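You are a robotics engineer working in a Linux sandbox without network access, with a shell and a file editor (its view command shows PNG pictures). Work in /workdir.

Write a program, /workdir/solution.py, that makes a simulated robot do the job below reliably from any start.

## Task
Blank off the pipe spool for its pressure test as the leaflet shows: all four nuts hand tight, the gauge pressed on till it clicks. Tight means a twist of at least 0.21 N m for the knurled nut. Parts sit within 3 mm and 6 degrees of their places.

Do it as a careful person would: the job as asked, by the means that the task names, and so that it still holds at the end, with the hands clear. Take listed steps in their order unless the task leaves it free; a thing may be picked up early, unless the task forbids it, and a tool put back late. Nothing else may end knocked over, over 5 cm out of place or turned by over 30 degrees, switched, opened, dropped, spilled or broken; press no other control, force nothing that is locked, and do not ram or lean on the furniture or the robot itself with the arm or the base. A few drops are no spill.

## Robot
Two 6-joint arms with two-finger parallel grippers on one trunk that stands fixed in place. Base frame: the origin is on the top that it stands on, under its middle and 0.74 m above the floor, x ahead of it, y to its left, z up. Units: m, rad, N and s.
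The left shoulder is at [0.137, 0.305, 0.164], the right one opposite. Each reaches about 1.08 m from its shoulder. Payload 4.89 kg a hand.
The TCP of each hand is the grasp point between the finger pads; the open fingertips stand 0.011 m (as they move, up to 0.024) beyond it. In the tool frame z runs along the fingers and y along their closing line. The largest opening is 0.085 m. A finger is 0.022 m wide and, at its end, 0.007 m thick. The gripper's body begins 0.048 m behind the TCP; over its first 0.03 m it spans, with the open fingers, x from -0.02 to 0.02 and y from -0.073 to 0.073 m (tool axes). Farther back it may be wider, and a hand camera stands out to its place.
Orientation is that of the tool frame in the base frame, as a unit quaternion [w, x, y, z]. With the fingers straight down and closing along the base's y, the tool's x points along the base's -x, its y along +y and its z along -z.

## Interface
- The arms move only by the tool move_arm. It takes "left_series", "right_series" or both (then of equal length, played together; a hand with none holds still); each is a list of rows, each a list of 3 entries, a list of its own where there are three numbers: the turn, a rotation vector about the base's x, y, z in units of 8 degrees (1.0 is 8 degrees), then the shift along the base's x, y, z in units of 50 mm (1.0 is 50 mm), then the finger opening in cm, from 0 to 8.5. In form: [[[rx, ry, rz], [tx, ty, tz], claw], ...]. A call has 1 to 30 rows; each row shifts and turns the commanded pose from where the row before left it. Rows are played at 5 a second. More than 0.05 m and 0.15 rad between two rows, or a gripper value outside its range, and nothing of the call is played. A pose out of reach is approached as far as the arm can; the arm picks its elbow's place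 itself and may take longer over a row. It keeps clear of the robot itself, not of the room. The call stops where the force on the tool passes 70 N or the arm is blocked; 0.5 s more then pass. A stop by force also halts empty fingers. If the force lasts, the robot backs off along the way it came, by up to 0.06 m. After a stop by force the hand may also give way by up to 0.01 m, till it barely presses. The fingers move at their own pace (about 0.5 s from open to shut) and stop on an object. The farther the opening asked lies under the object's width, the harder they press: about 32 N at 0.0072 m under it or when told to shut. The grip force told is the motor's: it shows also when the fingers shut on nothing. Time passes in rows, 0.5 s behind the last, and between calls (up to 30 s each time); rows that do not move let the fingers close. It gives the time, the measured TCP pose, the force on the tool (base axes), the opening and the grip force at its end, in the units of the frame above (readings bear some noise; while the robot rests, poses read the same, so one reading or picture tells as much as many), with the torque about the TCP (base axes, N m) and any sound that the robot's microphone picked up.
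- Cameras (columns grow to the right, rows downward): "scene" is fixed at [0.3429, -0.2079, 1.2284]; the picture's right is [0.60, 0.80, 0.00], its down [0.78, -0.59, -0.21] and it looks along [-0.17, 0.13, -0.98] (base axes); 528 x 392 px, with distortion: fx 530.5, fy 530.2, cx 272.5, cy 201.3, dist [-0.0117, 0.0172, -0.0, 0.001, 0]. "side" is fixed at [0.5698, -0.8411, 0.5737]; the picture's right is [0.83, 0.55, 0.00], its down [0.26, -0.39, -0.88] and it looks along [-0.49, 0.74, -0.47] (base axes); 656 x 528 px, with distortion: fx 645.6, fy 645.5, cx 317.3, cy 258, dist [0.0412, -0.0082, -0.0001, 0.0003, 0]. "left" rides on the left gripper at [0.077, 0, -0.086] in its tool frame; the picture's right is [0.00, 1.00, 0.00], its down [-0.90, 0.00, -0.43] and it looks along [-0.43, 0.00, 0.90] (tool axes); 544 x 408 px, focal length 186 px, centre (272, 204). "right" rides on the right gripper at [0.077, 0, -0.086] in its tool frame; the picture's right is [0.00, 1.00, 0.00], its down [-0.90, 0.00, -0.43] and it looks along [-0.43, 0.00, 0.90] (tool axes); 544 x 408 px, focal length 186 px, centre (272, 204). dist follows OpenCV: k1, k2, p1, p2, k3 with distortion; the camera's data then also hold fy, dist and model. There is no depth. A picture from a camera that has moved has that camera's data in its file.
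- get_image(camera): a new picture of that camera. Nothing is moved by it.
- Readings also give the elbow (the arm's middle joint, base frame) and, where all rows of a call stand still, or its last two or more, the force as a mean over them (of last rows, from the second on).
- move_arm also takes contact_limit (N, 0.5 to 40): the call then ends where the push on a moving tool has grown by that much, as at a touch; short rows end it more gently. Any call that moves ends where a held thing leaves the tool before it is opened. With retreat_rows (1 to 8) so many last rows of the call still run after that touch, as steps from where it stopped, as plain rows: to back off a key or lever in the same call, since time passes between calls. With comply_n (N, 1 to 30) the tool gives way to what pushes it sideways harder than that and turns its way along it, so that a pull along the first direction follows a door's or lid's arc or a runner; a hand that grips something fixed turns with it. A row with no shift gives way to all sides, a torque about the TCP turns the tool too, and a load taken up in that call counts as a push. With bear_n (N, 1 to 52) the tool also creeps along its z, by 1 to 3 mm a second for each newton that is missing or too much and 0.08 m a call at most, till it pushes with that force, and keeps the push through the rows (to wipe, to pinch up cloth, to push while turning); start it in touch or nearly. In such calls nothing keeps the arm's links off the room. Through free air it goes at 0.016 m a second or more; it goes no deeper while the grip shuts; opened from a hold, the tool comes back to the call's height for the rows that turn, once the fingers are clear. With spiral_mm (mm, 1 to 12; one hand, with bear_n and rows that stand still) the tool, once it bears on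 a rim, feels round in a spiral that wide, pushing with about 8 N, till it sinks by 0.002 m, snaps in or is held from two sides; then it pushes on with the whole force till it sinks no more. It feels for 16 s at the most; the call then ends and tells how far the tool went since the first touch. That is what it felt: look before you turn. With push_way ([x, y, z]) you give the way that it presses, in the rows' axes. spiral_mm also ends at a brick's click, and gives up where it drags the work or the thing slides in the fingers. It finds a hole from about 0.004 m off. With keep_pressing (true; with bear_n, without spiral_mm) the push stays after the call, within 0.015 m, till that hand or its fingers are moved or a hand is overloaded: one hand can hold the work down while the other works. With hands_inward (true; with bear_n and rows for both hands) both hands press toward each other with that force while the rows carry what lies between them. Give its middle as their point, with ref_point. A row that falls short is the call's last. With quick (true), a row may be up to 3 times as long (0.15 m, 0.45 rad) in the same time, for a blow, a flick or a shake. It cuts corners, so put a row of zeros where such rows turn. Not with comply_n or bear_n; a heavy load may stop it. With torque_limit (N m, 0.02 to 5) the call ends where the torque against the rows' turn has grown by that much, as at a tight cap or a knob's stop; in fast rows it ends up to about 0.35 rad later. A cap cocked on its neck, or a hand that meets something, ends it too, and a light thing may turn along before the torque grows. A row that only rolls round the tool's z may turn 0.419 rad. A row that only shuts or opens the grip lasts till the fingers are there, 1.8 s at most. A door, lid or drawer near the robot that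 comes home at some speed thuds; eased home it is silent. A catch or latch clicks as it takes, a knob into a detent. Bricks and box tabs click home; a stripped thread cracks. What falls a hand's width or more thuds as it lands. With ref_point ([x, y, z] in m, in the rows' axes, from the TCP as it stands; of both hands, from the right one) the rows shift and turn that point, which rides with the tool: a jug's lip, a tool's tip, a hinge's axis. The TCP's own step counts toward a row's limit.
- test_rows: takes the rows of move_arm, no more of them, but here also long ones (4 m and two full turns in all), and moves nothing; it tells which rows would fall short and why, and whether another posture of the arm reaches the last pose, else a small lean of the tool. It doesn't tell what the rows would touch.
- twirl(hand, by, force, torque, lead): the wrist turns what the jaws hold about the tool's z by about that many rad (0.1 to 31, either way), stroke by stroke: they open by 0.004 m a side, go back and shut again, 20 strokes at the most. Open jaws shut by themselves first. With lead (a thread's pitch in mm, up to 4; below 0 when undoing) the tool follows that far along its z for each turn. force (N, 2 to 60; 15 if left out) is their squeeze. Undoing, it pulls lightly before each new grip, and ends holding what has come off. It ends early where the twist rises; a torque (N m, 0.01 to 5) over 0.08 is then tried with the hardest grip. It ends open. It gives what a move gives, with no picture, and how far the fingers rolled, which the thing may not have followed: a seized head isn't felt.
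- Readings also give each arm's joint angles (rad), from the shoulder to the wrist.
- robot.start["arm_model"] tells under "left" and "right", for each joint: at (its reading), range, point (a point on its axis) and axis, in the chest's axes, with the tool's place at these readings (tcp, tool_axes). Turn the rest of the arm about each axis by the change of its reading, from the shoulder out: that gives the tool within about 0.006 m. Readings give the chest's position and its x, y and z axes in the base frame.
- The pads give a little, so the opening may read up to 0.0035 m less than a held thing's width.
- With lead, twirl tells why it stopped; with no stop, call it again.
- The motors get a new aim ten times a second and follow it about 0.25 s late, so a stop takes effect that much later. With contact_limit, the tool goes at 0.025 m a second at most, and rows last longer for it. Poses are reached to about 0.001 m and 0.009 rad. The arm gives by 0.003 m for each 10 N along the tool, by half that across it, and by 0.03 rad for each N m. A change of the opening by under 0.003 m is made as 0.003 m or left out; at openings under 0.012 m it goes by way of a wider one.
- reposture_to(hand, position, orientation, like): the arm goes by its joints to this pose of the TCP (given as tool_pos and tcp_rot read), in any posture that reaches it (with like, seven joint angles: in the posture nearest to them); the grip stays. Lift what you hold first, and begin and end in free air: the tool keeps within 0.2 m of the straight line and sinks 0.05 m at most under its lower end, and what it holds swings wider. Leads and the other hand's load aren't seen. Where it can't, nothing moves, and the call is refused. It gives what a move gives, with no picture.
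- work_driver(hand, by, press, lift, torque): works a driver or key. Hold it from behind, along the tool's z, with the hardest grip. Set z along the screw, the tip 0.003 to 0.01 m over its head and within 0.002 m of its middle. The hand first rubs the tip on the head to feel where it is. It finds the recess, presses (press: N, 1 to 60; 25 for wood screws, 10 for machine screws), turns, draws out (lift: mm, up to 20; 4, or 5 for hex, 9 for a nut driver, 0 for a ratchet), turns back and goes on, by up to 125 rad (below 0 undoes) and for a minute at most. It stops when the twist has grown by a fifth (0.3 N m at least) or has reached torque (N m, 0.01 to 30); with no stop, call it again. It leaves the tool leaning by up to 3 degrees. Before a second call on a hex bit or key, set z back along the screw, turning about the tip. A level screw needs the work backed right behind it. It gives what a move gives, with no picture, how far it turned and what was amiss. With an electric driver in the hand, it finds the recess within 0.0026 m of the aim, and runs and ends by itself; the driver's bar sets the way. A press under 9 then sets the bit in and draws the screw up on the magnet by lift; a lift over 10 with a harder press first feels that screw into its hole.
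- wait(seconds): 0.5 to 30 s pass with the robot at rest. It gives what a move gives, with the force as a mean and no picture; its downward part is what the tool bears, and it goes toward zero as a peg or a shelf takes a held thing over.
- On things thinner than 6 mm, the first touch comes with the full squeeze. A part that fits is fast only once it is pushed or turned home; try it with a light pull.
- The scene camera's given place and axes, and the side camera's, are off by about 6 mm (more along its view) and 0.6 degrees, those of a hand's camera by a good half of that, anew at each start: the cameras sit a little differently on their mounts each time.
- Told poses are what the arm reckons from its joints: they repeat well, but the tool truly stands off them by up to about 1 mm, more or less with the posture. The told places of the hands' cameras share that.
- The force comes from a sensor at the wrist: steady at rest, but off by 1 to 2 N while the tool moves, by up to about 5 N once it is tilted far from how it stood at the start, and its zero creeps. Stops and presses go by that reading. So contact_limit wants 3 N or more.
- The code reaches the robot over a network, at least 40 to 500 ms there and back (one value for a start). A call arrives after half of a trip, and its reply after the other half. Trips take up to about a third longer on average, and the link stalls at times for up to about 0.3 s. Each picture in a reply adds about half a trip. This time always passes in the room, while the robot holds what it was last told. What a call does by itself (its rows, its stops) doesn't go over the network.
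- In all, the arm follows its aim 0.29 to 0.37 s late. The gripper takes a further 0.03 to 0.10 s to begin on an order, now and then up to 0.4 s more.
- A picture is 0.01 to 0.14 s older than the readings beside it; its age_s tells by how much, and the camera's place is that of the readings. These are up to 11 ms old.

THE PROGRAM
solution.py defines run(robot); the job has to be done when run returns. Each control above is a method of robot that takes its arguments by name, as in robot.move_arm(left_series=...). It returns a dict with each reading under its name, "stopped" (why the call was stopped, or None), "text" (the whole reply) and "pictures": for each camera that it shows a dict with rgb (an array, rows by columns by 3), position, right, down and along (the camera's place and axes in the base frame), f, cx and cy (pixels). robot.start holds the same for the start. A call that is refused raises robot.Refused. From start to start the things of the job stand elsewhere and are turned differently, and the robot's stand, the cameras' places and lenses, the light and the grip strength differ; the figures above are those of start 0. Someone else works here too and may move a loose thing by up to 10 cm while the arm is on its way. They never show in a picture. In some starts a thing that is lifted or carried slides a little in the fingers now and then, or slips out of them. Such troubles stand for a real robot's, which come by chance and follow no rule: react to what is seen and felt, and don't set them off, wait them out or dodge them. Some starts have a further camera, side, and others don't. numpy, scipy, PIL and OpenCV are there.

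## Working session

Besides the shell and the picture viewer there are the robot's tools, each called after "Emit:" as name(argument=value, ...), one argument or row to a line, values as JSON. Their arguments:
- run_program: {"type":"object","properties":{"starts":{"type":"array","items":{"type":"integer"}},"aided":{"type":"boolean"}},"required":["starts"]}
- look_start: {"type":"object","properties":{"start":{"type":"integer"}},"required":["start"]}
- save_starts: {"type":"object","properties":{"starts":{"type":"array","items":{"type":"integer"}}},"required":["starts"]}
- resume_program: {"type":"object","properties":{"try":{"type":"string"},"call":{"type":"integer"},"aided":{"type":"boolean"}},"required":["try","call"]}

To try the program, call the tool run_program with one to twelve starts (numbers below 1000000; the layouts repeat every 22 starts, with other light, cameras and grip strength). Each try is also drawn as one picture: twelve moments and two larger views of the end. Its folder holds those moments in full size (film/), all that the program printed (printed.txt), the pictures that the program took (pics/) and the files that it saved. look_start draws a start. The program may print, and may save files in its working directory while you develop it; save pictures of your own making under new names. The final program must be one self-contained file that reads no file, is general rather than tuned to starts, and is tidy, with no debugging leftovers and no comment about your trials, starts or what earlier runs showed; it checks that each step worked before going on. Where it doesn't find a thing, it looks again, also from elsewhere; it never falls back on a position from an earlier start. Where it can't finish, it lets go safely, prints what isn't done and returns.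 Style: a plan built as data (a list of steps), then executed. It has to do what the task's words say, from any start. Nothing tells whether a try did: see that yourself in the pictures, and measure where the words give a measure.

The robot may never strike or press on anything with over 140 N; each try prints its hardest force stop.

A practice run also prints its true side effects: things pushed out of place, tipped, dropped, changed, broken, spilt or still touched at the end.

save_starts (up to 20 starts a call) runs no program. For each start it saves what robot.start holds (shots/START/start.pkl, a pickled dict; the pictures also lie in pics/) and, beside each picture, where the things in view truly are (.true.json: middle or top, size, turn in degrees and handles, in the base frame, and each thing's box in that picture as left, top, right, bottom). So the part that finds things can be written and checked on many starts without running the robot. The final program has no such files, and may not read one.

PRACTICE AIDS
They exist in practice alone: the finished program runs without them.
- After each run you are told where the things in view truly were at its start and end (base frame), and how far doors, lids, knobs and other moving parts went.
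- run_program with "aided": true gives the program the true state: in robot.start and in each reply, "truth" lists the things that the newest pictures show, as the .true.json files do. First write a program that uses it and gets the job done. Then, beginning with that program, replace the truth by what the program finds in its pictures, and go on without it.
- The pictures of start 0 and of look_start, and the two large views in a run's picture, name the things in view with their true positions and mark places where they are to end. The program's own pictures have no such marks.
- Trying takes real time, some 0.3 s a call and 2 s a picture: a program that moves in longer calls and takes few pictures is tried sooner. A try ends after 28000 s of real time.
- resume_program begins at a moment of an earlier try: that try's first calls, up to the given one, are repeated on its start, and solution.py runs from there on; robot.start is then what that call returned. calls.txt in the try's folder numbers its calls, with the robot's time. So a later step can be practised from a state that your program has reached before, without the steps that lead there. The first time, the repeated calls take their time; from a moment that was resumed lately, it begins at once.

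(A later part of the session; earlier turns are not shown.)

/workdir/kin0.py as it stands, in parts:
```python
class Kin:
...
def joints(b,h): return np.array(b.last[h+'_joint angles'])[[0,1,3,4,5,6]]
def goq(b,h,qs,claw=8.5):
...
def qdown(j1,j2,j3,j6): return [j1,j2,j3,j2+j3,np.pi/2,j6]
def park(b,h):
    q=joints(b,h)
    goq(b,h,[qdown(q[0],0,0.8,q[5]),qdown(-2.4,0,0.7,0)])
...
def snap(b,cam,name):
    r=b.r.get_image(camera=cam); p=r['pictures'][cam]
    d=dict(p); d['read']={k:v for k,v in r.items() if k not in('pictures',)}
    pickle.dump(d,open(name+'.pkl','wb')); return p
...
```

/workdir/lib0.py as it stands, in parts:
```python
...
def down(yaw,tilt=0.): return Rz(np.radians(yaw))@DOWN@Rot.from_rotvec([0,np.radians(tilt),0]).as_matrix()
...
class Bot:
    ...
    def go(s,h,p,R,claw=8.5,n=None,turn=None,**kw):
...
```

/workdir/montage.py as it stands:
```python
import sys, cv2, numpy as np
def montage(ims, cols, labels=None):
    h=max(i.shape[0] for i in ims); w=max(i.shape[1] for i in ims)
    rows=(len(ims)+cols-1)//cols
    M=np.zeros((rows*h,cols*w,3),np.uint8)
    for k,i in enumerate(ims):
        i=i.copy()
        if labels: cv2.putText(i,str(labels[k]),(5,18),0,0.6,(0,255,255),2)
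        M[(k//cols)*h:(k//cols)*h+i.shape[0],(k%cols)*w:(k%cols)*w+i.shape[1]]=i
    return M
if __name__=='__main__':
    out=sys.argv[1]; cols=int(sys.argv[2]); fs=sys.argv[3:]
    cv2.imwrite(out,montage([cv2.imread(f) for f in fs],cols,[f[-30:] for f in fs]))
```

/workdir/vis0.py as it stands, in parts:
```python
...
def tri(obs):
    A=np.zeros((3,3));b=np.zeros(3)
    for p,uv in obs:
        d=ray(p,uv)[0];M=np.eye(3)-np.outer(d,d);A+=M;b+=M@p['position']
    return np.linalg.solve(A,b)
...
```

View /workdir/v/a.png

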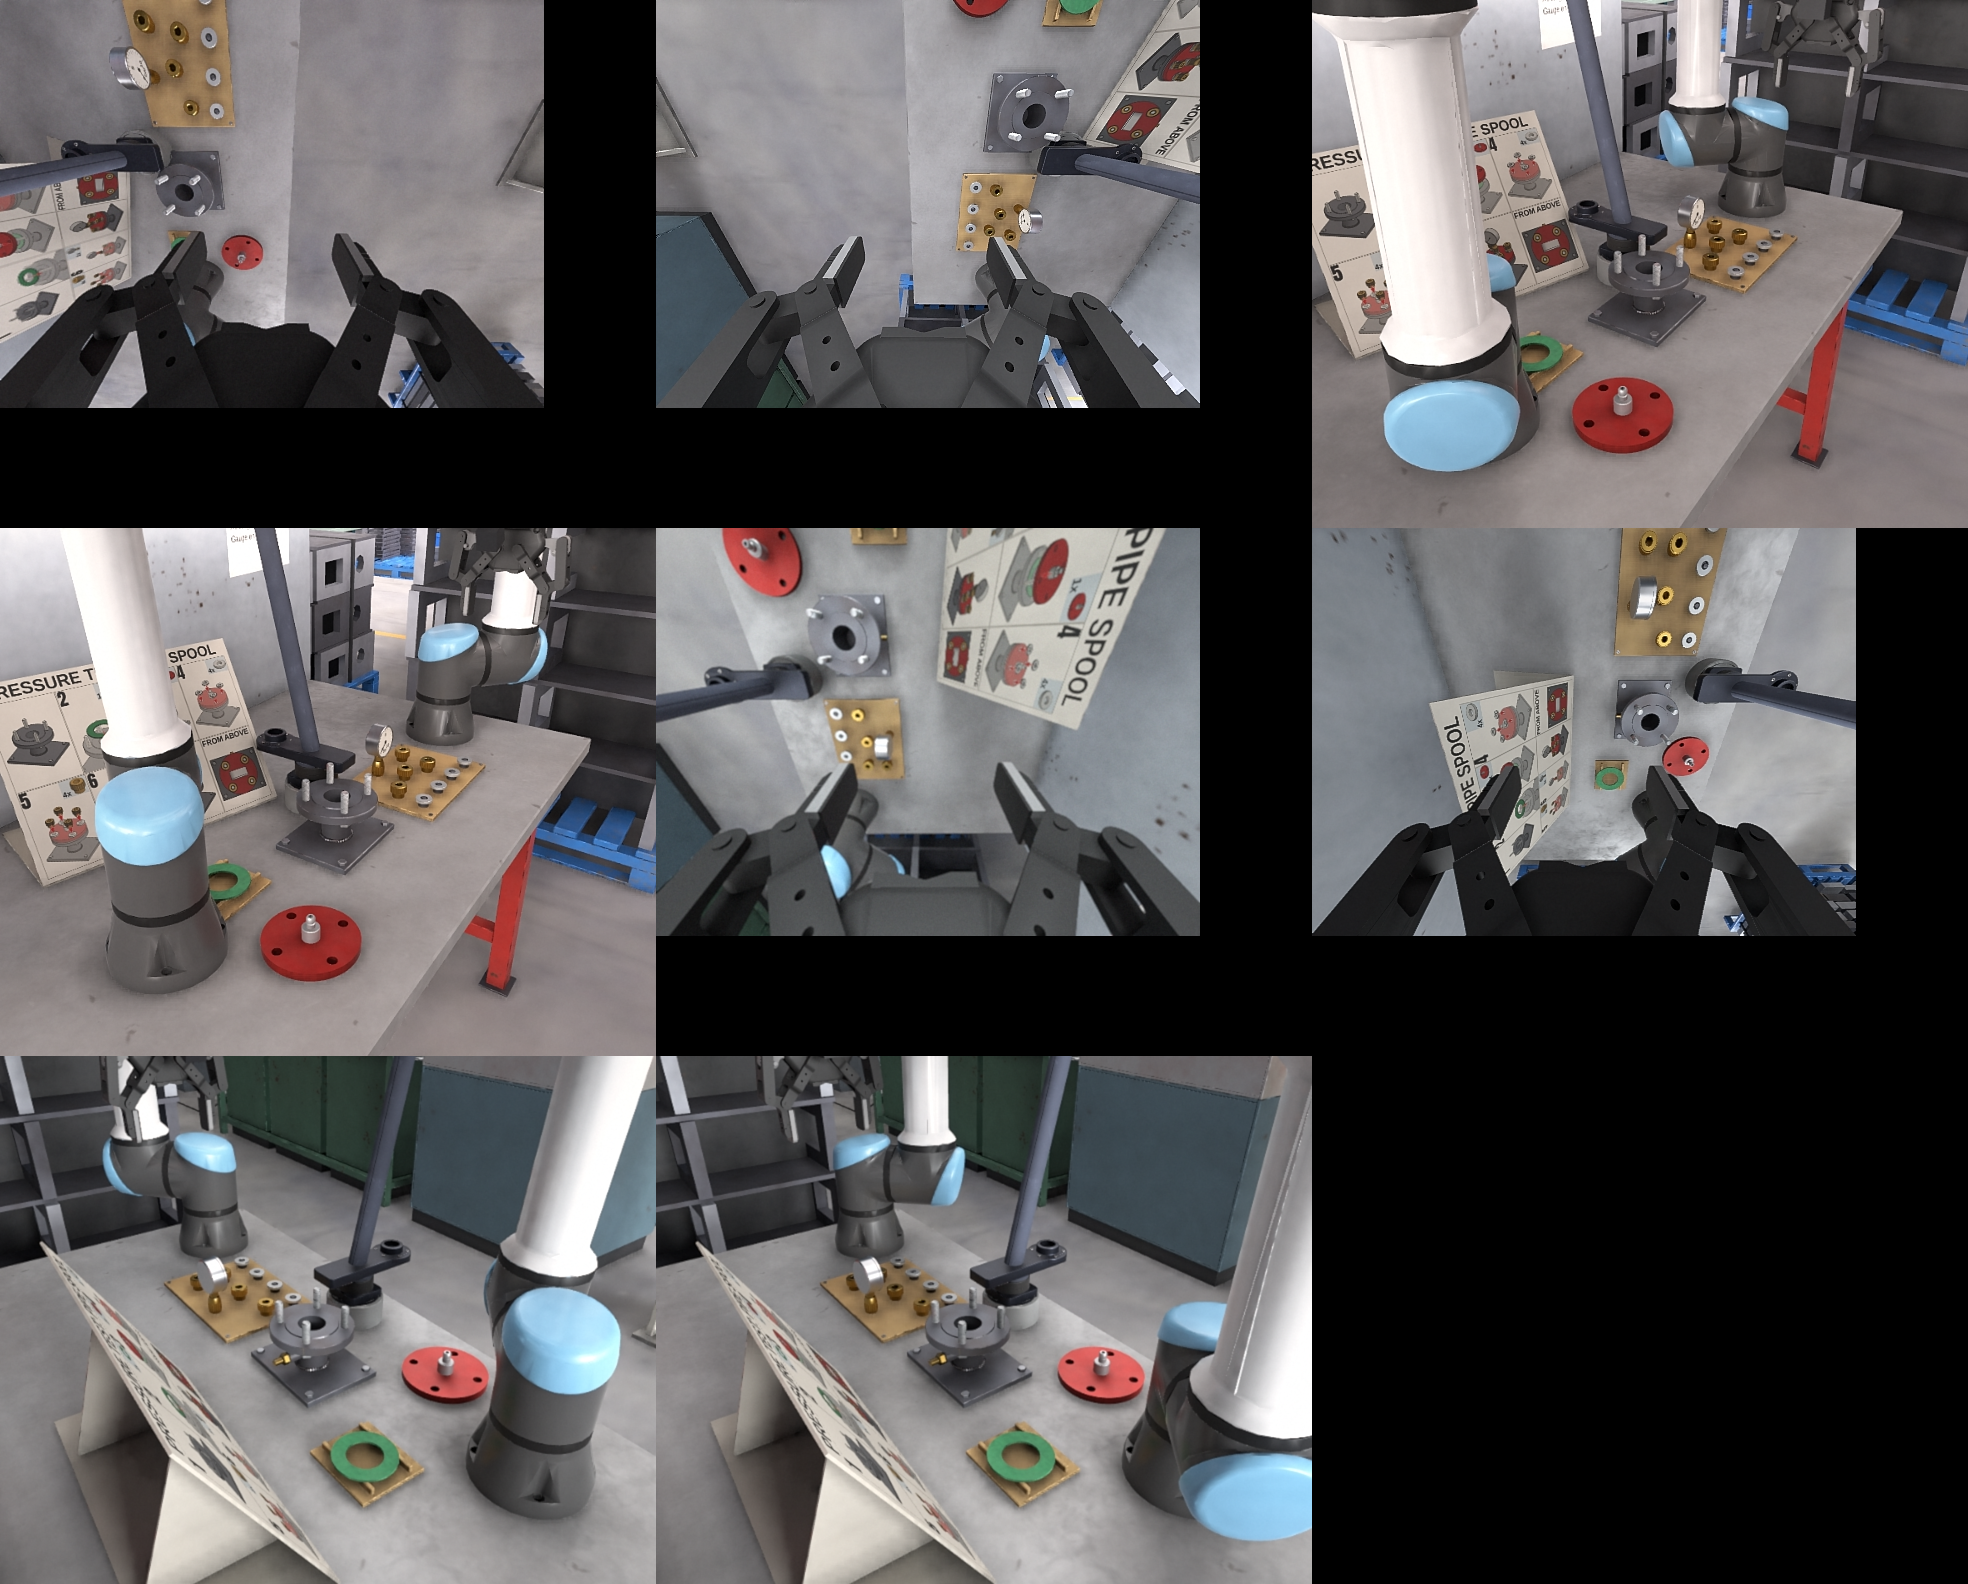

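```bash
cd /workdir; cat > e.py <<'E'
def run(robot):
    b=Bot(robot); b.k={h:Kin(robot.start,h) for h in ('left','right')}
    T=robot.start['truth']
    def pos(n,i=0): return np.array([t for t in T if n in t['name']][i]['centre'])
    h,o='right','left'
    park(b,o)
    q=joints(b,h); goq(b,h,[qdown(q[0],0,1.2,q[5]),qdown(0.6,0,1.2,0.6)])
    b.go(h,(0.25,0,0.3),down(90))
    sp=np.array([0.145,0.07,0])
    for k,(dx,dy,z,yaw) in enumerate([(0,0,0.22,90),(0,0,0.16,90),(0,0,0.16,135),(0,0,0.16,180),(0,0,0.16,225),(0,0.05,0.16,90),(0,0.08,0.14,90)]):
        b.go(h,sp+(dx,dy,z),down(yaw)); snap(b,h,f'spool{k}')
    b.go(h,sp+(0,0.08,0.2),down(90))
    g=pos('gasket')
    b.go(h,(g[0],g[1]-0.02,0.2),down(90))
    b.go(h,(g[0],g[1]+0.02,0.06),down(90));snap(b,h,'gasket0')
    b.go(h,(g[0],g[1]-0.02,0.2),down(90))
    c=pos('cover')
    b.go(h,(c[0]+0.01,c[1],0.2),down(90));snap(b,h,'cover0')
    b.go(h,(c[0]+0.01,c[1],0.08),down(90));snap(b,h,'cover1')
    b.go(h,(c[0]+0.01,c[1],0.2),down(90))
    b.go(h,(0.2,0.15,0.22),down(90))
    b.go(h,(0.28,0.02,0.22),down(0))
    b.go(h,(0.31,0.02,0.14),down(0,-10));snap(b,h,'leaf0')
    b.go(h,(0.31,0.11,0.14),down(0,-10));snap(b,h,'leaf1')
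    b.go(h,(0.25,0.02,0.22),down(0))
    b.go(h,(0.15,-0.1,0.2),down(0))
    b.go(h,(0.15,-0.15,0.14),down(0));snap(b,h,'board0')
    b.go(h,(0.10,-0.12,0.14),down(90));snap(b,h,'board1')
    b.go(h,(0.10,-0.10,0.06),down(90));snap(b,h,'board2')
    b.go(h,(0.10,-0.12,0.2),down(90))
E
cat lib0.py kin0.py e.py > solution.py; python3 - <<'E'
from vis0 import *
p=pickle.load(open('runs/005_start13/left_over.pkl','rb'));q=pickle.load(open('runs/005_start13/right_over.pkl','rb'))
print(tri([(p,(843-656,634-528)),(q,(1650-1312,722-528))]))
p=pickle.load(open('runs/005_start0/left_over.pkl','rb'));q=pickle.load(open('runs/005_start0/right_over.pkl','rb'))
print(tri([(p,(184,194)),(q,(1035-656,116))]))
E
```

```text
[0.13538302 0.09306969 0.05120757]
[ 0.1110089  -0.07507168  0.09839646]
```

```bash
cd /workdir; sed -i 's/sp=np.array(\[0.145,0.07,0\])/sp=np.array([0.14,0.085,0])/' e.py; cat lib0.py kin0.py e.py > solution.py
```

```text
(no output)
```

Emit:
run_program(
  starts=[13],
  aided=true,
)

```text
start 13: the program ran to its end; ended at 85 s after 44 calls; force stops 0; side effects: none; picture: runs/006_start13/film.png
truly, at the start (base frame, m): fibre gasket middle [0.22, 0.293, 0.018], turned -92.0 degrees; test cover middle [0.001, 0.221, 0.023], turned -108.0 degrees; thick washer middle [0.073, -0.087, 0.021], turned -90.0 degrees; thick washer middle [0.073, -0.149, 0.021], turned -90.0 degrees; thick washer middle [0.074, -0.212, 0.021], turned -87.0 degrees; thick washer middle [0.073, -0.273, 0.021], turned -90.0 degrees; knurled nut middle [0.13, -0.089, 0.02], turned -95.0 degrees; knurled nut middle [0.141, -0.164, 0.02], turned -95.0 degrees; knurled nut middle [0.186, -0.242, 0.02], turned -73.0 degrees; knurled nut middle [0.133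, -0.24, 0.02], turned -88.0 degrees; pressure gauge middle [0.199, -0.15, 0.059], turned -90.0 degrees; leaflet middle [0.432, 0.193, 0.133], turned -93.0 degrees
truly, at the end (base frame, m): fibre gasket middle [0.22, 0.293, 0.018], turned -92.0 degrees; test cover middle [0.001, 0.221, 0.023], turned -108.0 degrees; thick washer middle [0.073, -0.087, 0.021], turned -90.0 degrees; thick washer middle [0.073, -0.149, 0.021], turned -90.0 degrees; thick washer middle [0.074, -0.212, 0.021], turned -87.0 degrees; thick washer middle [0.073, -0.273, 0.021], turned -90.0 degrees; knurled nut middle [0.13, -0.089, 0.02], turned -95.0 degrees; knurled nut middle [0.141, -0.164, 0.02], turned -95.0 degrees; knurled nut middle [0.186, -0.242, 0.02], turned -73.0 degrees; knurled nut middle [0.133, -0.24, 0.02], turned -88.0 degrees; pressure gauge middle [0.199, -0.15, 0.059], turned -90.0 degrees
.14 ] err [ 0.0001 -0.0001  0.0008] 0.0104 None [1.203, 0.311, 0.0, 1.754, 2.063, 1.562, -0.367] [0.2, -0.6, -0.6] 45.1
go right [0.14  0.165 0.2  ] err [ 0.0002 -0.0001 -0.0001] 0.0047 None [1.206, 0.253, 0.0, 1.667, 1.922, 1.574, -0.365] [0.0, 0.2, -0.8] 47.4
go right [0.22  0.273 0.2  ] err [-0.0001  0.0006 -0.0009] 0.0032 None [1.155, 0.536, 0.0, 1.262, 1.798, 1.574, -0.417] [0.6, 0.0, -0.2] 49.4
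go right [0.22  0.313 0.06 ] err [ 0.0004 -0.0004  0.0011] 0.0053 None [1.176, 0.742, 0.0, 1.288, 2.028, 1.574, -0.391] [0.2, -0.9, 0.1] 51.3
go right [0.22  0.273 0.2  ] err [-0.0006 -0.0004 -0.0005] 0.0072 None [1.154, 0.534, 0.0, 1.265, 1.798, 1.567, -0.424] [0.6, -0.2, 0.2] 53.8
go right [0.011 0.221 0.2  ] err [0.0001 0.0005 0.    ] 0.0087 None [1.44, 0.372, 0.0, 1.504, 1.883, 1.576, -0.129] [0.7, 0.1, 0.0] 55.8
go right [0.011 0.221 0.08 ] err [-0.0001  0.0005 -0.0003] 0.004 None [1.435, 0.496, 0.0, 1.66, 2.154, 1.567, -0.133] [0.5, -0.5, 0.8] 58.2
go right [0.011 0.221 0.2  ] err [ 0.0002 -0.0004 -0.0001] 0.0053 None [1.435, 0.37, 0.0, 1.506, 1.878, 1.567, -0.133] [-0.6, -0.5, -0.9] 60.5
go right [0.2  0.15 0.22] err [ 0.0001 -0.0001  0.0002] 0.0084 None [1.1, 0.232, 0.0, 1.635, 1.862, 1.571, -0.478] [-0.5, 0.4, 0.2] 62.5
go right [0.28 0.02 0.22] err [0.0009 0.0005 0.0004] 0.004 None [0.833, 0.01, 0.0, 1.888, 1.895, 1.573, 0.833] [0.0, 0.2, 0.1] 66.0
go right [0.31 0.02 0.14] err [-0.0009 -0.0004  0.    ] 0.0069 None [0.85, 0.103, 0.0, 2.061, 2.276, 1.698, 0.841] [-0.2, 0.1, -0.1] 67.5
go right [0.31 0.11 0.14] err [ 0.0005 -0.0002 -0.0008] 0.0058 None [0.958, 0.283, 0.0, 1.838, 2.225, 1.714, 0.953] [0.4, -0.2, 0.1] 69.8
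go right [0.25 0.02 0.22] err [0.     0.0008 0.0006] 0.0102 None [0.883, -0.028, 0.0, 1.929, 1.911, 1.574, 0.88] [0.3, -0.3, -0.3] 72.2
go right [ 0.15 -0.1   0.2 ] err [ 0.0001 -0.0001  0.0001] 0.0085 None [0.883, -0.414, 0.0, 2.271, 1.854, 1.573, 0.89] [0.3, -0.7, 0.4] 74.1
go right [ 0.15 -0.15  0.14] err [ 0.0003 -0.0003  0.0003] 0.0092 None [0.75, -0.522, 0.0, 2.484, 1.96, 1.564, 0.747] [0.0, -0.2, -0.3] 75.7
go right [ 0.1  -0.12  0.14] err [-0.0005 -0.0004  0.    ] 0.0058 None [0.984, -0.449, 0.0, 2.454, 2.009, 1.576, -0.585] [0.2, -0.4, -0.6] 79.7
go right [ 0.1  -0.1   0.06] err [ 0.     -0.0007  0.    ] 0.004 None [1.016, -0.197, 0.0, 2.56, 2.365, 1.571, -0.552] [0.0, -0.8, -0.5] 81.9
go right [ 0.1  -0.12  0.2 ] err [ 0.0003  0.0009 -0.0001] 0.0063 None [0.979, -0.515, 0.0, 2.323, 1.81, 1.569, -0.597] [-0.1, 0.0, -0.9] 84.5
```

```bash
cd /workdir; python3 - <<'E'
import pickle,cv2
from montage import montage
L=lambda n: pickle.load(open(f'runs/006_start13/{n}.pkl','rb'))['rgb'][:,:,::-1]
ns=['spool0','spool1','spool3','spool6','gasket0','cover1','board0','board1','board2']
cv2.imwrite('v/a.png',montage([L(n) for n in ns],3,ns))
cv2.imwrite('v/b.png',montage([cv2.resize(L(n)[::-1,::-1][100:],None,fx=1.8,fy=1.8,interpolation=cv2.INTER_CUBIC) for n in ['leaf0','leaf1']],2))
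E
```

```text
(no output)
```

View /workdir/v/a.png

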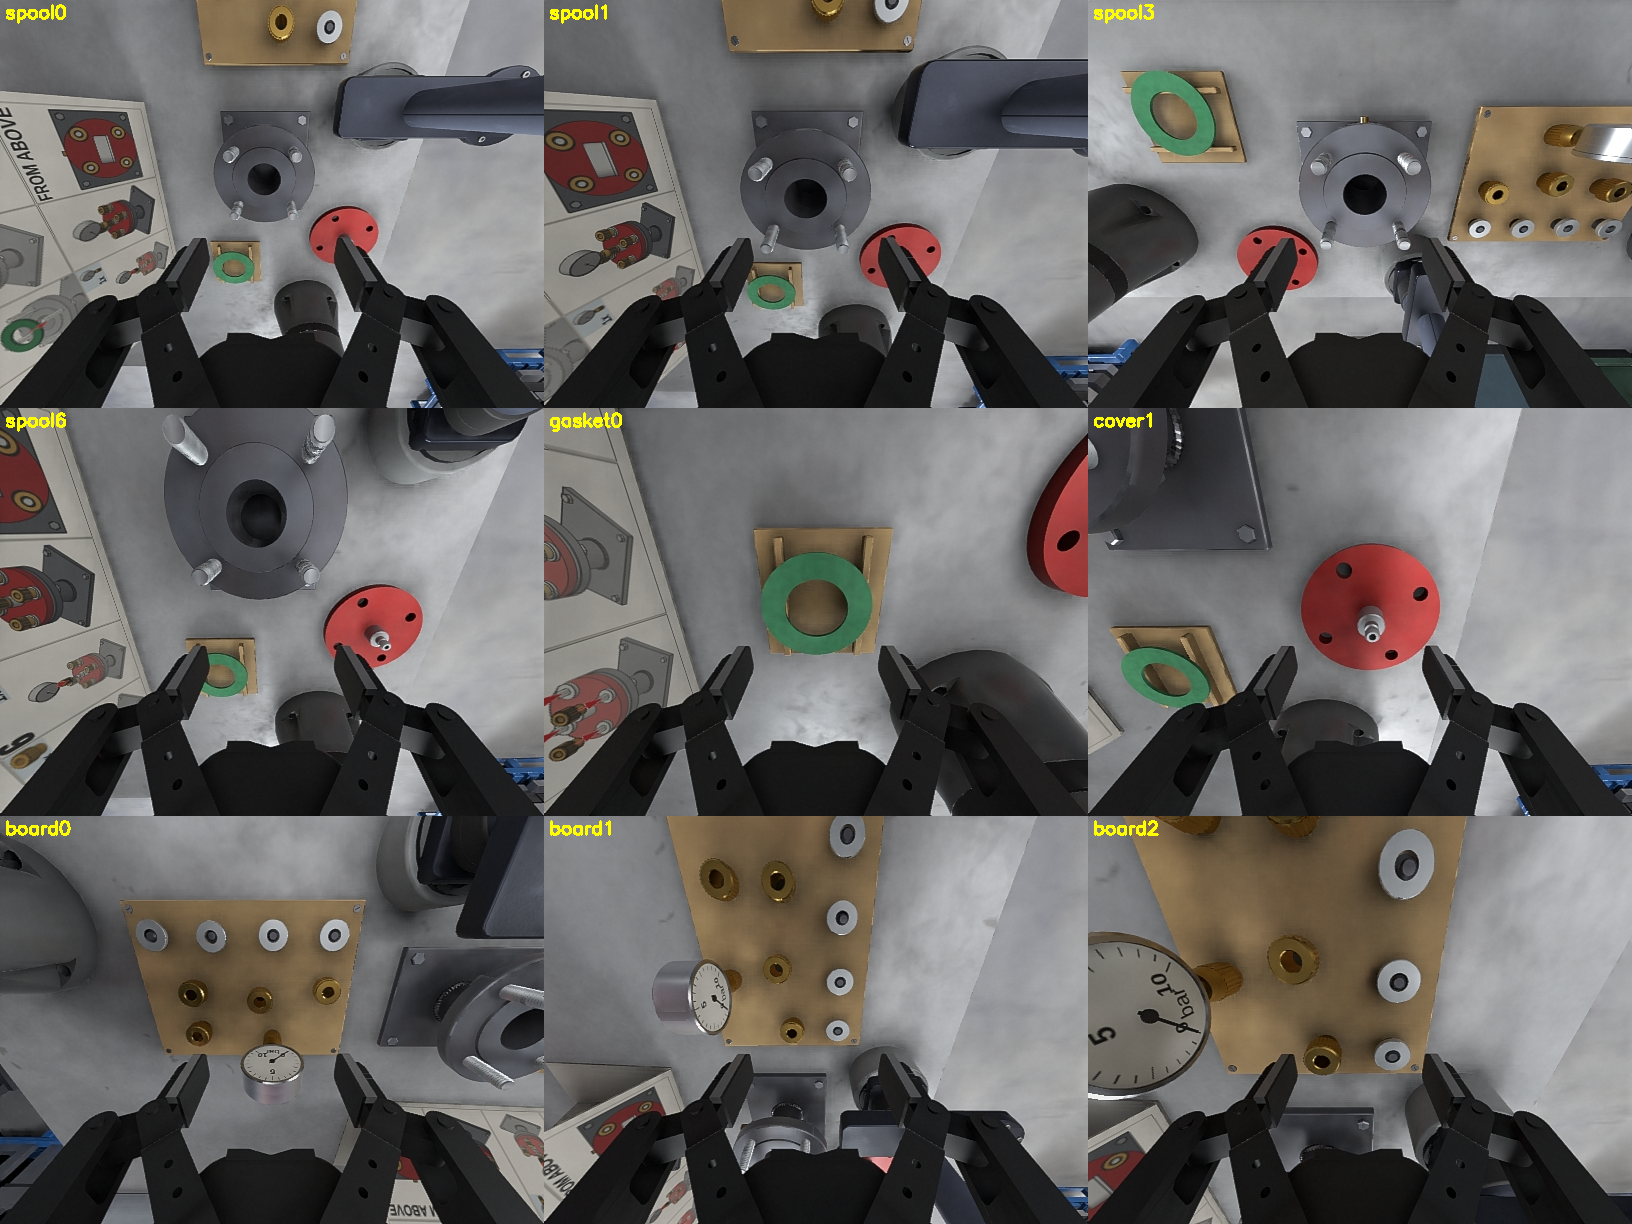

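View /workdir/v/b.png

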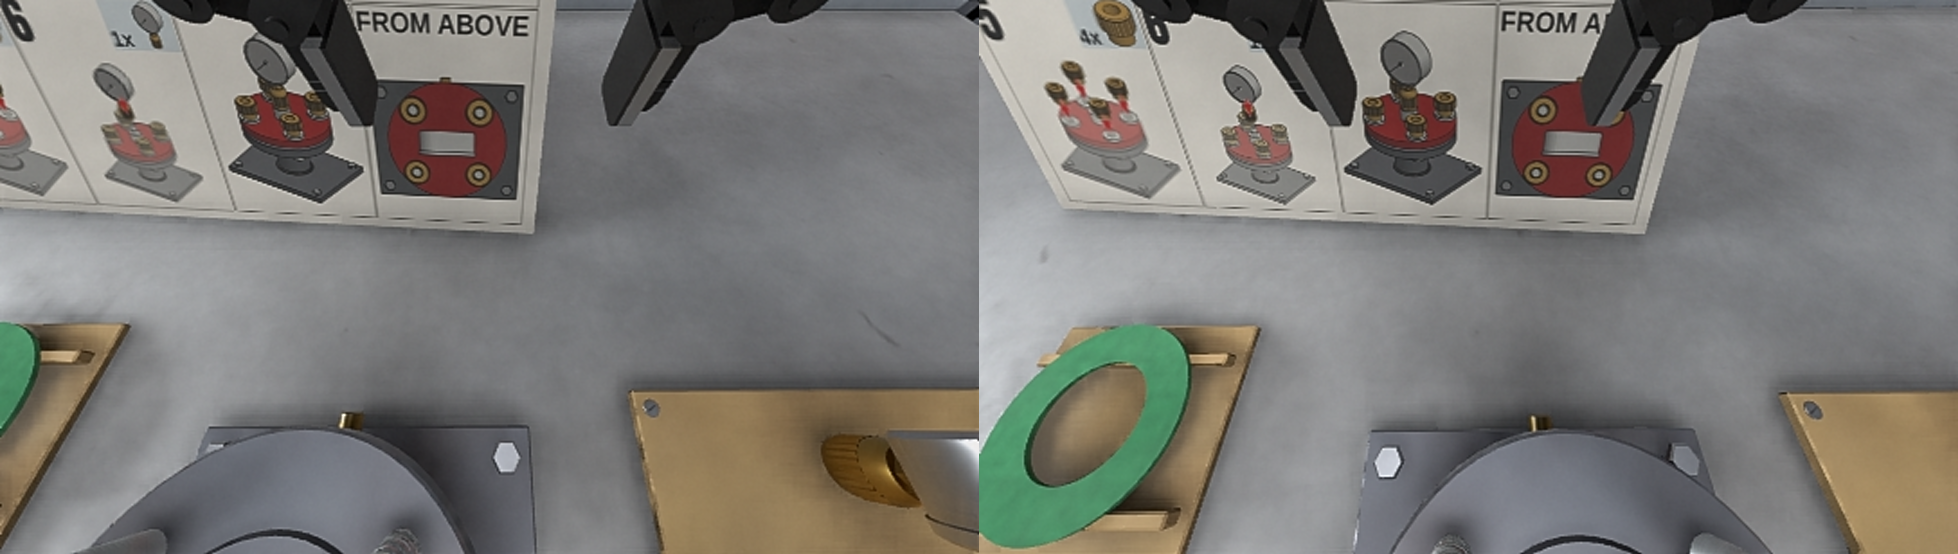

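```bash
cd /workdir; python3 - <<'E'
import pickle,cv2,json
from montage import montage
L=lambda n: pickle.load(open(f'runs/006_start13/{n}.pkl','rb'))['rgb'][:,:,::-1]
def C(n,x,y,w,h,f): return cv2.resize(L(n)[y:y+h,x:x+w],None,fx=f,fy=f,interpolation=cv2.INTER_CUBIC)
ims=[C('spool6',155,0,200,200,3),C('cover1',205,125,150,150,4),C('board2',150,110,200,160,3),C('spool2',170,100,200,200,3),C('board0',140,150,200,150,3),C('spool3',370,110,174,150,3.4)]
cv2.imwrite('v/a.png',montage(ims,3))
for s in range(22):
    t=json.load(open(f'shots/{s}/pics/000_scene.true.json'))['things']
    print(s,[(x['foot_top_z'],x['tilt']) for x in t if 'washer' in x['name'] and x['foot_top_z'][0]!=0.018],set((x['name'],tuple(x['size']),tuple(x['foot_top_z']),x['tilt']) for x in t if 'washer' not in x['name'] and 'leaf' not in x['name'])==globals().setdefault('ref',set((x['name'],tuple(x['size']),tuple(x['foot_top_z']),x['tilt']) for x in t if 'washer' not in x['name'])))
E
```

```text
0 [] True
1 [] True
2 [([0.008, 0.013], 0)] True
3 [([0.007, 0.025], 21), ([0.008, 0.013], 0)] True
4 [([0.008, 0.013], 0)] True
5 [] True
6 [([0.008, 0.013], 0)] True
7 [([0.008, 0.013], 0)] True
8 [([0.008, 0.013], 0)] True
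9 [] True
10 [([0.008, 0.013], 0)] True
11 [] True
12 [] True
13 [] True
14 [([0.008, 0.024], 21), ([0.008, 0.024], 22)] True
15 [] True
16 [([0.007, 0.024], 21), ([0.007, 0.026], 24), ([0.007, 0.025], 22)] True
17 [] True
18 [] True
19 [] True
20 [] True
21 [] True
```

View /workdir/v/a.png

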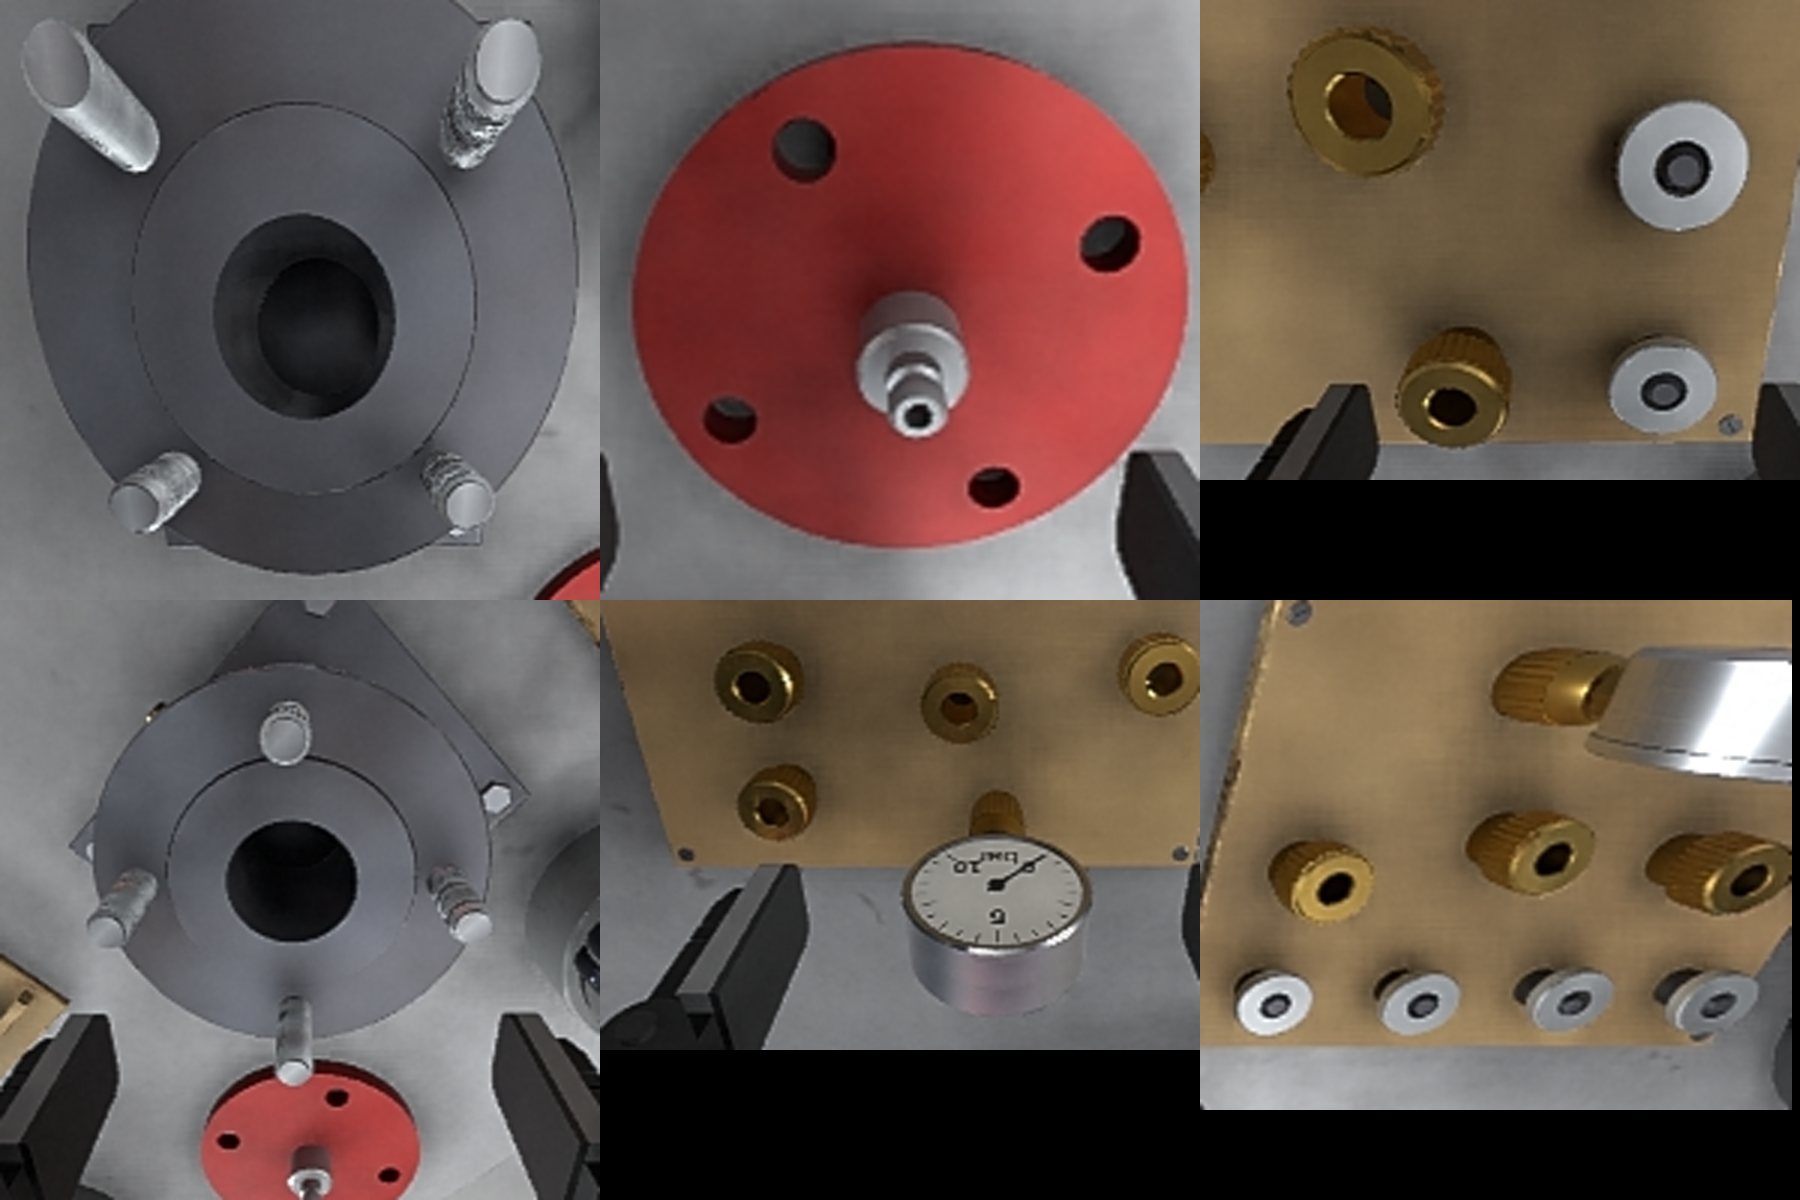

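```bash
cd /workdir; cat > ba0.py <<'E'
import numpy as np, cv2, pickle
from scipy.spatial.transform import Rotation as Rot
from scipy.optimize import least_squares
from scipy.ndimage import map_coordinates
from montage import montage
def L(n,run='006_start13'): return pickle.load(open(f'runs/{run}/{n}.pkl','rb'))
def cam(p,d):
    R=np.array([p['right'],p['down'],p['along']],float); u,_,vt=np.linalg.svd(R); R=u@vt
    return Rot.from_rotvec(d[3:]).as_matrix()@R, p['position']+R.T@d[:3]
def proj(p,d,X):
    R,C=cam(p,d); c=(X-C)@R.T; return c[:,:2]/c[:,2:]*p['f']+[p['cx'],p['cy']]
def circ(c,r,a): return np.c_[c[0]+r*np.cos(a),c[1]+r*np.sin(a),np.full(len(a),c[2])]
def edges(p,d,c,r,w,n=48):
    a=np.arange(n)*2*np.pi/n
    u=proj(p,d,circ(c,r,a)); t=proj(p,d,circ(c,r,a+0.01))-u; t/=np.linalg.norm(t,axis=1)[:,None]; nr=np.c_[t[:,1],-t[:,0]]
    s=np.arange(-w-1,w+1.01,0.25); P=u[:,None]+s[None,:,None]*nr[:,None]
    im=p.setdefault('sm',cv2.GaussianBlur(p['rgb'].astype(np.float32),(0,0),0.6))
    v=np.stack([map_coordinates(im[...,k],[P[...,1],P[...,0]],order=3,mode='nearest') for k in range(3)],-1)
    g=np.linalg.norm(v[:,4:]-v[:,:-4],axis=-1); ss=s[2:-2]
    k=g.argmax(1); ok=(k>0)&(k<len(ss)-1)&(g.max(1)>12)&(u[:,0]>3)&(u[:,0]<540)&(u[:,1]>3)&(u[:,1]<404)&(v.mean(-1).min(1)>-1)
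    ok&=~((u[:,1]>232)&(np.abs(u[:,0]-272)>55))&(u[:,1]<320)
    return a[ok],(u+ss[k][:,None]*nr)[ok],nr[ok]
if __name__=='__main__':
    V={n:L(n) for n in ['spool0','spool1','spool2','spool3','spool4','spool5','spool6','gasket0','cover0','cover1','board0','board1','board2']}
    from vis0 import tri,onz
    print(tri([(V['spool1'],(805-544,198)),(V['spool3'],(1364-1088,194)),(V['spool6'],(256,105)),(V['spool0'],(264,179))]))
    print(tri([(V['spool1'],(843-544,246)),(V['spool6'],(311,168)),(V['spool0'],(293,215)),(V['spool3'],(1326-1088,244))]))
    print(tri([(V['spool1'],(768-544,246)),(V['spool6'],(199,170)),(V['spool0'],(234,215)),(V['spool3'],(1319-1088,160))]))
E
python3 ba0.py
```

```text
[0.15038801 0.080292   0.0816947 ]
[0.11503392 0.11522188 0.11146354]
[0.18633259 0.11729129 0.10735098]
```

```bash
cd /workdir; cat > ba1.py <<'E'
from ba0 import *
V={n:L(n) for n in ['spool0','spool1','spool2','spool3','spool4','spool5','spool6','gasket0','cover0','cover1','board0','board1','board2']}
P=dict(sx=.15,sy=.08,zb=.080,rb=.022,rr=.042,zf=.078,rf=.065,zs=.111,rs=.0048,bc=.05,sa=0,gx=.22,gy=.293,gro=.043,gri=.024,cx=.001,cy=.221,cz=.012,cr=.065,ca=np.radians(-108+45),ch=.0065,cb=.05,nr1=.011,nz1=.03,nr2=.006,wro=.015,wri=.0065,nro=.014,nri=.006)
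for i in range(6): P['d%d'%i]=0
SP=[n for n in V if 'spool' in n]
def model(P):
    M=[]
    for n in SP:
        M+=[(n,(P['sx'],P['sy'],P['zb']),P['rb']),(n,(P['sx'],P['sy'],P['zb']),P['rr']),(n,(P['sx'],P['sy'],P['zf']),P['rf'])]
        for k in range(4):
            a=P['sa']+np.pi/4+k*np.pi/2; M.append((n,(P['sx']+P['bc']*np.cos(a),P['sy']+P['bc']*np.sin(a),P['zs']),P['rs']))
    for n in ['gasket0','spool3','cover1','spool4']:
        M+=[(n,(P['gx'],P['gy'],.019),P['gro']),(n,(P['gx'],P['gy'],.019),P['gri'])]
    for n in ['cover0','cover1','spool6','spool2']:
        M+=[(n,(P['cx'],P['cy'],P['cz']),P['cr']),(n,(P['cx'],P['cy'],P['nz1']),P['nr1']),(n,(P['cx'],P['cy'],.046),P['nr2'])]
        for k in range(4):
            a=P['ca']+k*np.pi/2; M.append((n,(P['cx']+P['cb']*np.cos(a),P['cy']+P['cb']*np.sin(a),P['cz']),P['ch']))
    for n in ['board0','board1','board2']:
        for y in (-.087,-.149): M+=[(n,(.073,y,.023),P['wro']),(n,(.073,y,.023),P['wri'])]
        for c in ((.13,-.089),(.141,-.164)): M+=[(n,(*c,.032),P['nri']),(n,(*c,.032),P['nro'])]
    return M
keys=list(P); dd=lambda P:np.array([P['d%d'%i] for i in range(6)])
for w in (5,4,3,2,1.5,1.5,1.2):
    M=model(P); E=[edges(V[n],dd(P),c,r,w,48 if r>.02 else 20) for n,c,r in M]
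    def res(x):
        Q=dict(zip(keys,x)); d=dd(Q)
        return np.concatenate([((proj(V[n],d,circ(c,r,e[0]))-e[1])*e[2]).sum(1) for (n,c,r),e in zip(model(Q),E) if len(e[0])]+[d*100])
    s=least_squares(res,[P[k] for k in keys],loss='cauchy',f_scale=0.15*w,x_scale=1e-3); P=dict(zip(keys,s.x))
    print(w,np.median(np.abs(s.fun)))
print({k:round(float(v)*1000,2) for k,v in P.items()})
ims={}
for n,c,r in model(P):
    im=ims.setdefault(n,cv2.resize(V[n]['rgb'][:,:,::-1],None,fx=4,fy=4,interpolation=cv2.INTER_CUBIC))
    for u in proj(V[n],dd(P),circ(c,r,np.arange(0,6.28,0.3 if r<0.02 else 0.1))): cv2.circle(im,tuple(int(round((a+.5)*4-.5)) for a in u),1,(0,255,0),-1)
cv2.imwrite('v/a.png',montage([ims['spool6'][:800,600:1400],ims['cover1'][450:1100,750:1500],ims['board2'][400:1100,600:1400],ims['spool3'][400:1100,800:1500]],2))
E
python3 ba1.py
```

```text
5 0.32314207235128356
4 0.27161463606840086
3 0.2500127489631374
2 0.2504542347730917
1.5 0.24544925472956478
1.5 0.24617122762202245
1.2 0.2270791282247121
{'sx': 150.03, 'sy': 78.96, 'zb': 82.06, 'rb': 21.33, 'rr': 39.91, 'zf': 78.94, 'rf': 65.15, 'zs': 115.05, 'rs': 4.89, 'bc': 49.96, 'sa': -0.45, 'gx': 219.59, 'gy': 292.21, 'gro': 43.27, 'gri': 24.42, 'cx': 0.96, 'cy': 220.23, 'cz': 13.24, 'cr': 64.94, 'ca': -1094.05, 'ch': 6.58, 'cb': 50.03, 'nr1': 12.1, 'nz1': 30.34, 'nr2': 2.35, 'wro': 14.91, 'wri': 6.29, 'nro': 14.11, 'nri': 6.17, 'd0': 1.01, 'd1': -1.71, 'd2': -5.31, 'd3': 2.56, 'd4': 1.79, 'd5': -3.42}
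```

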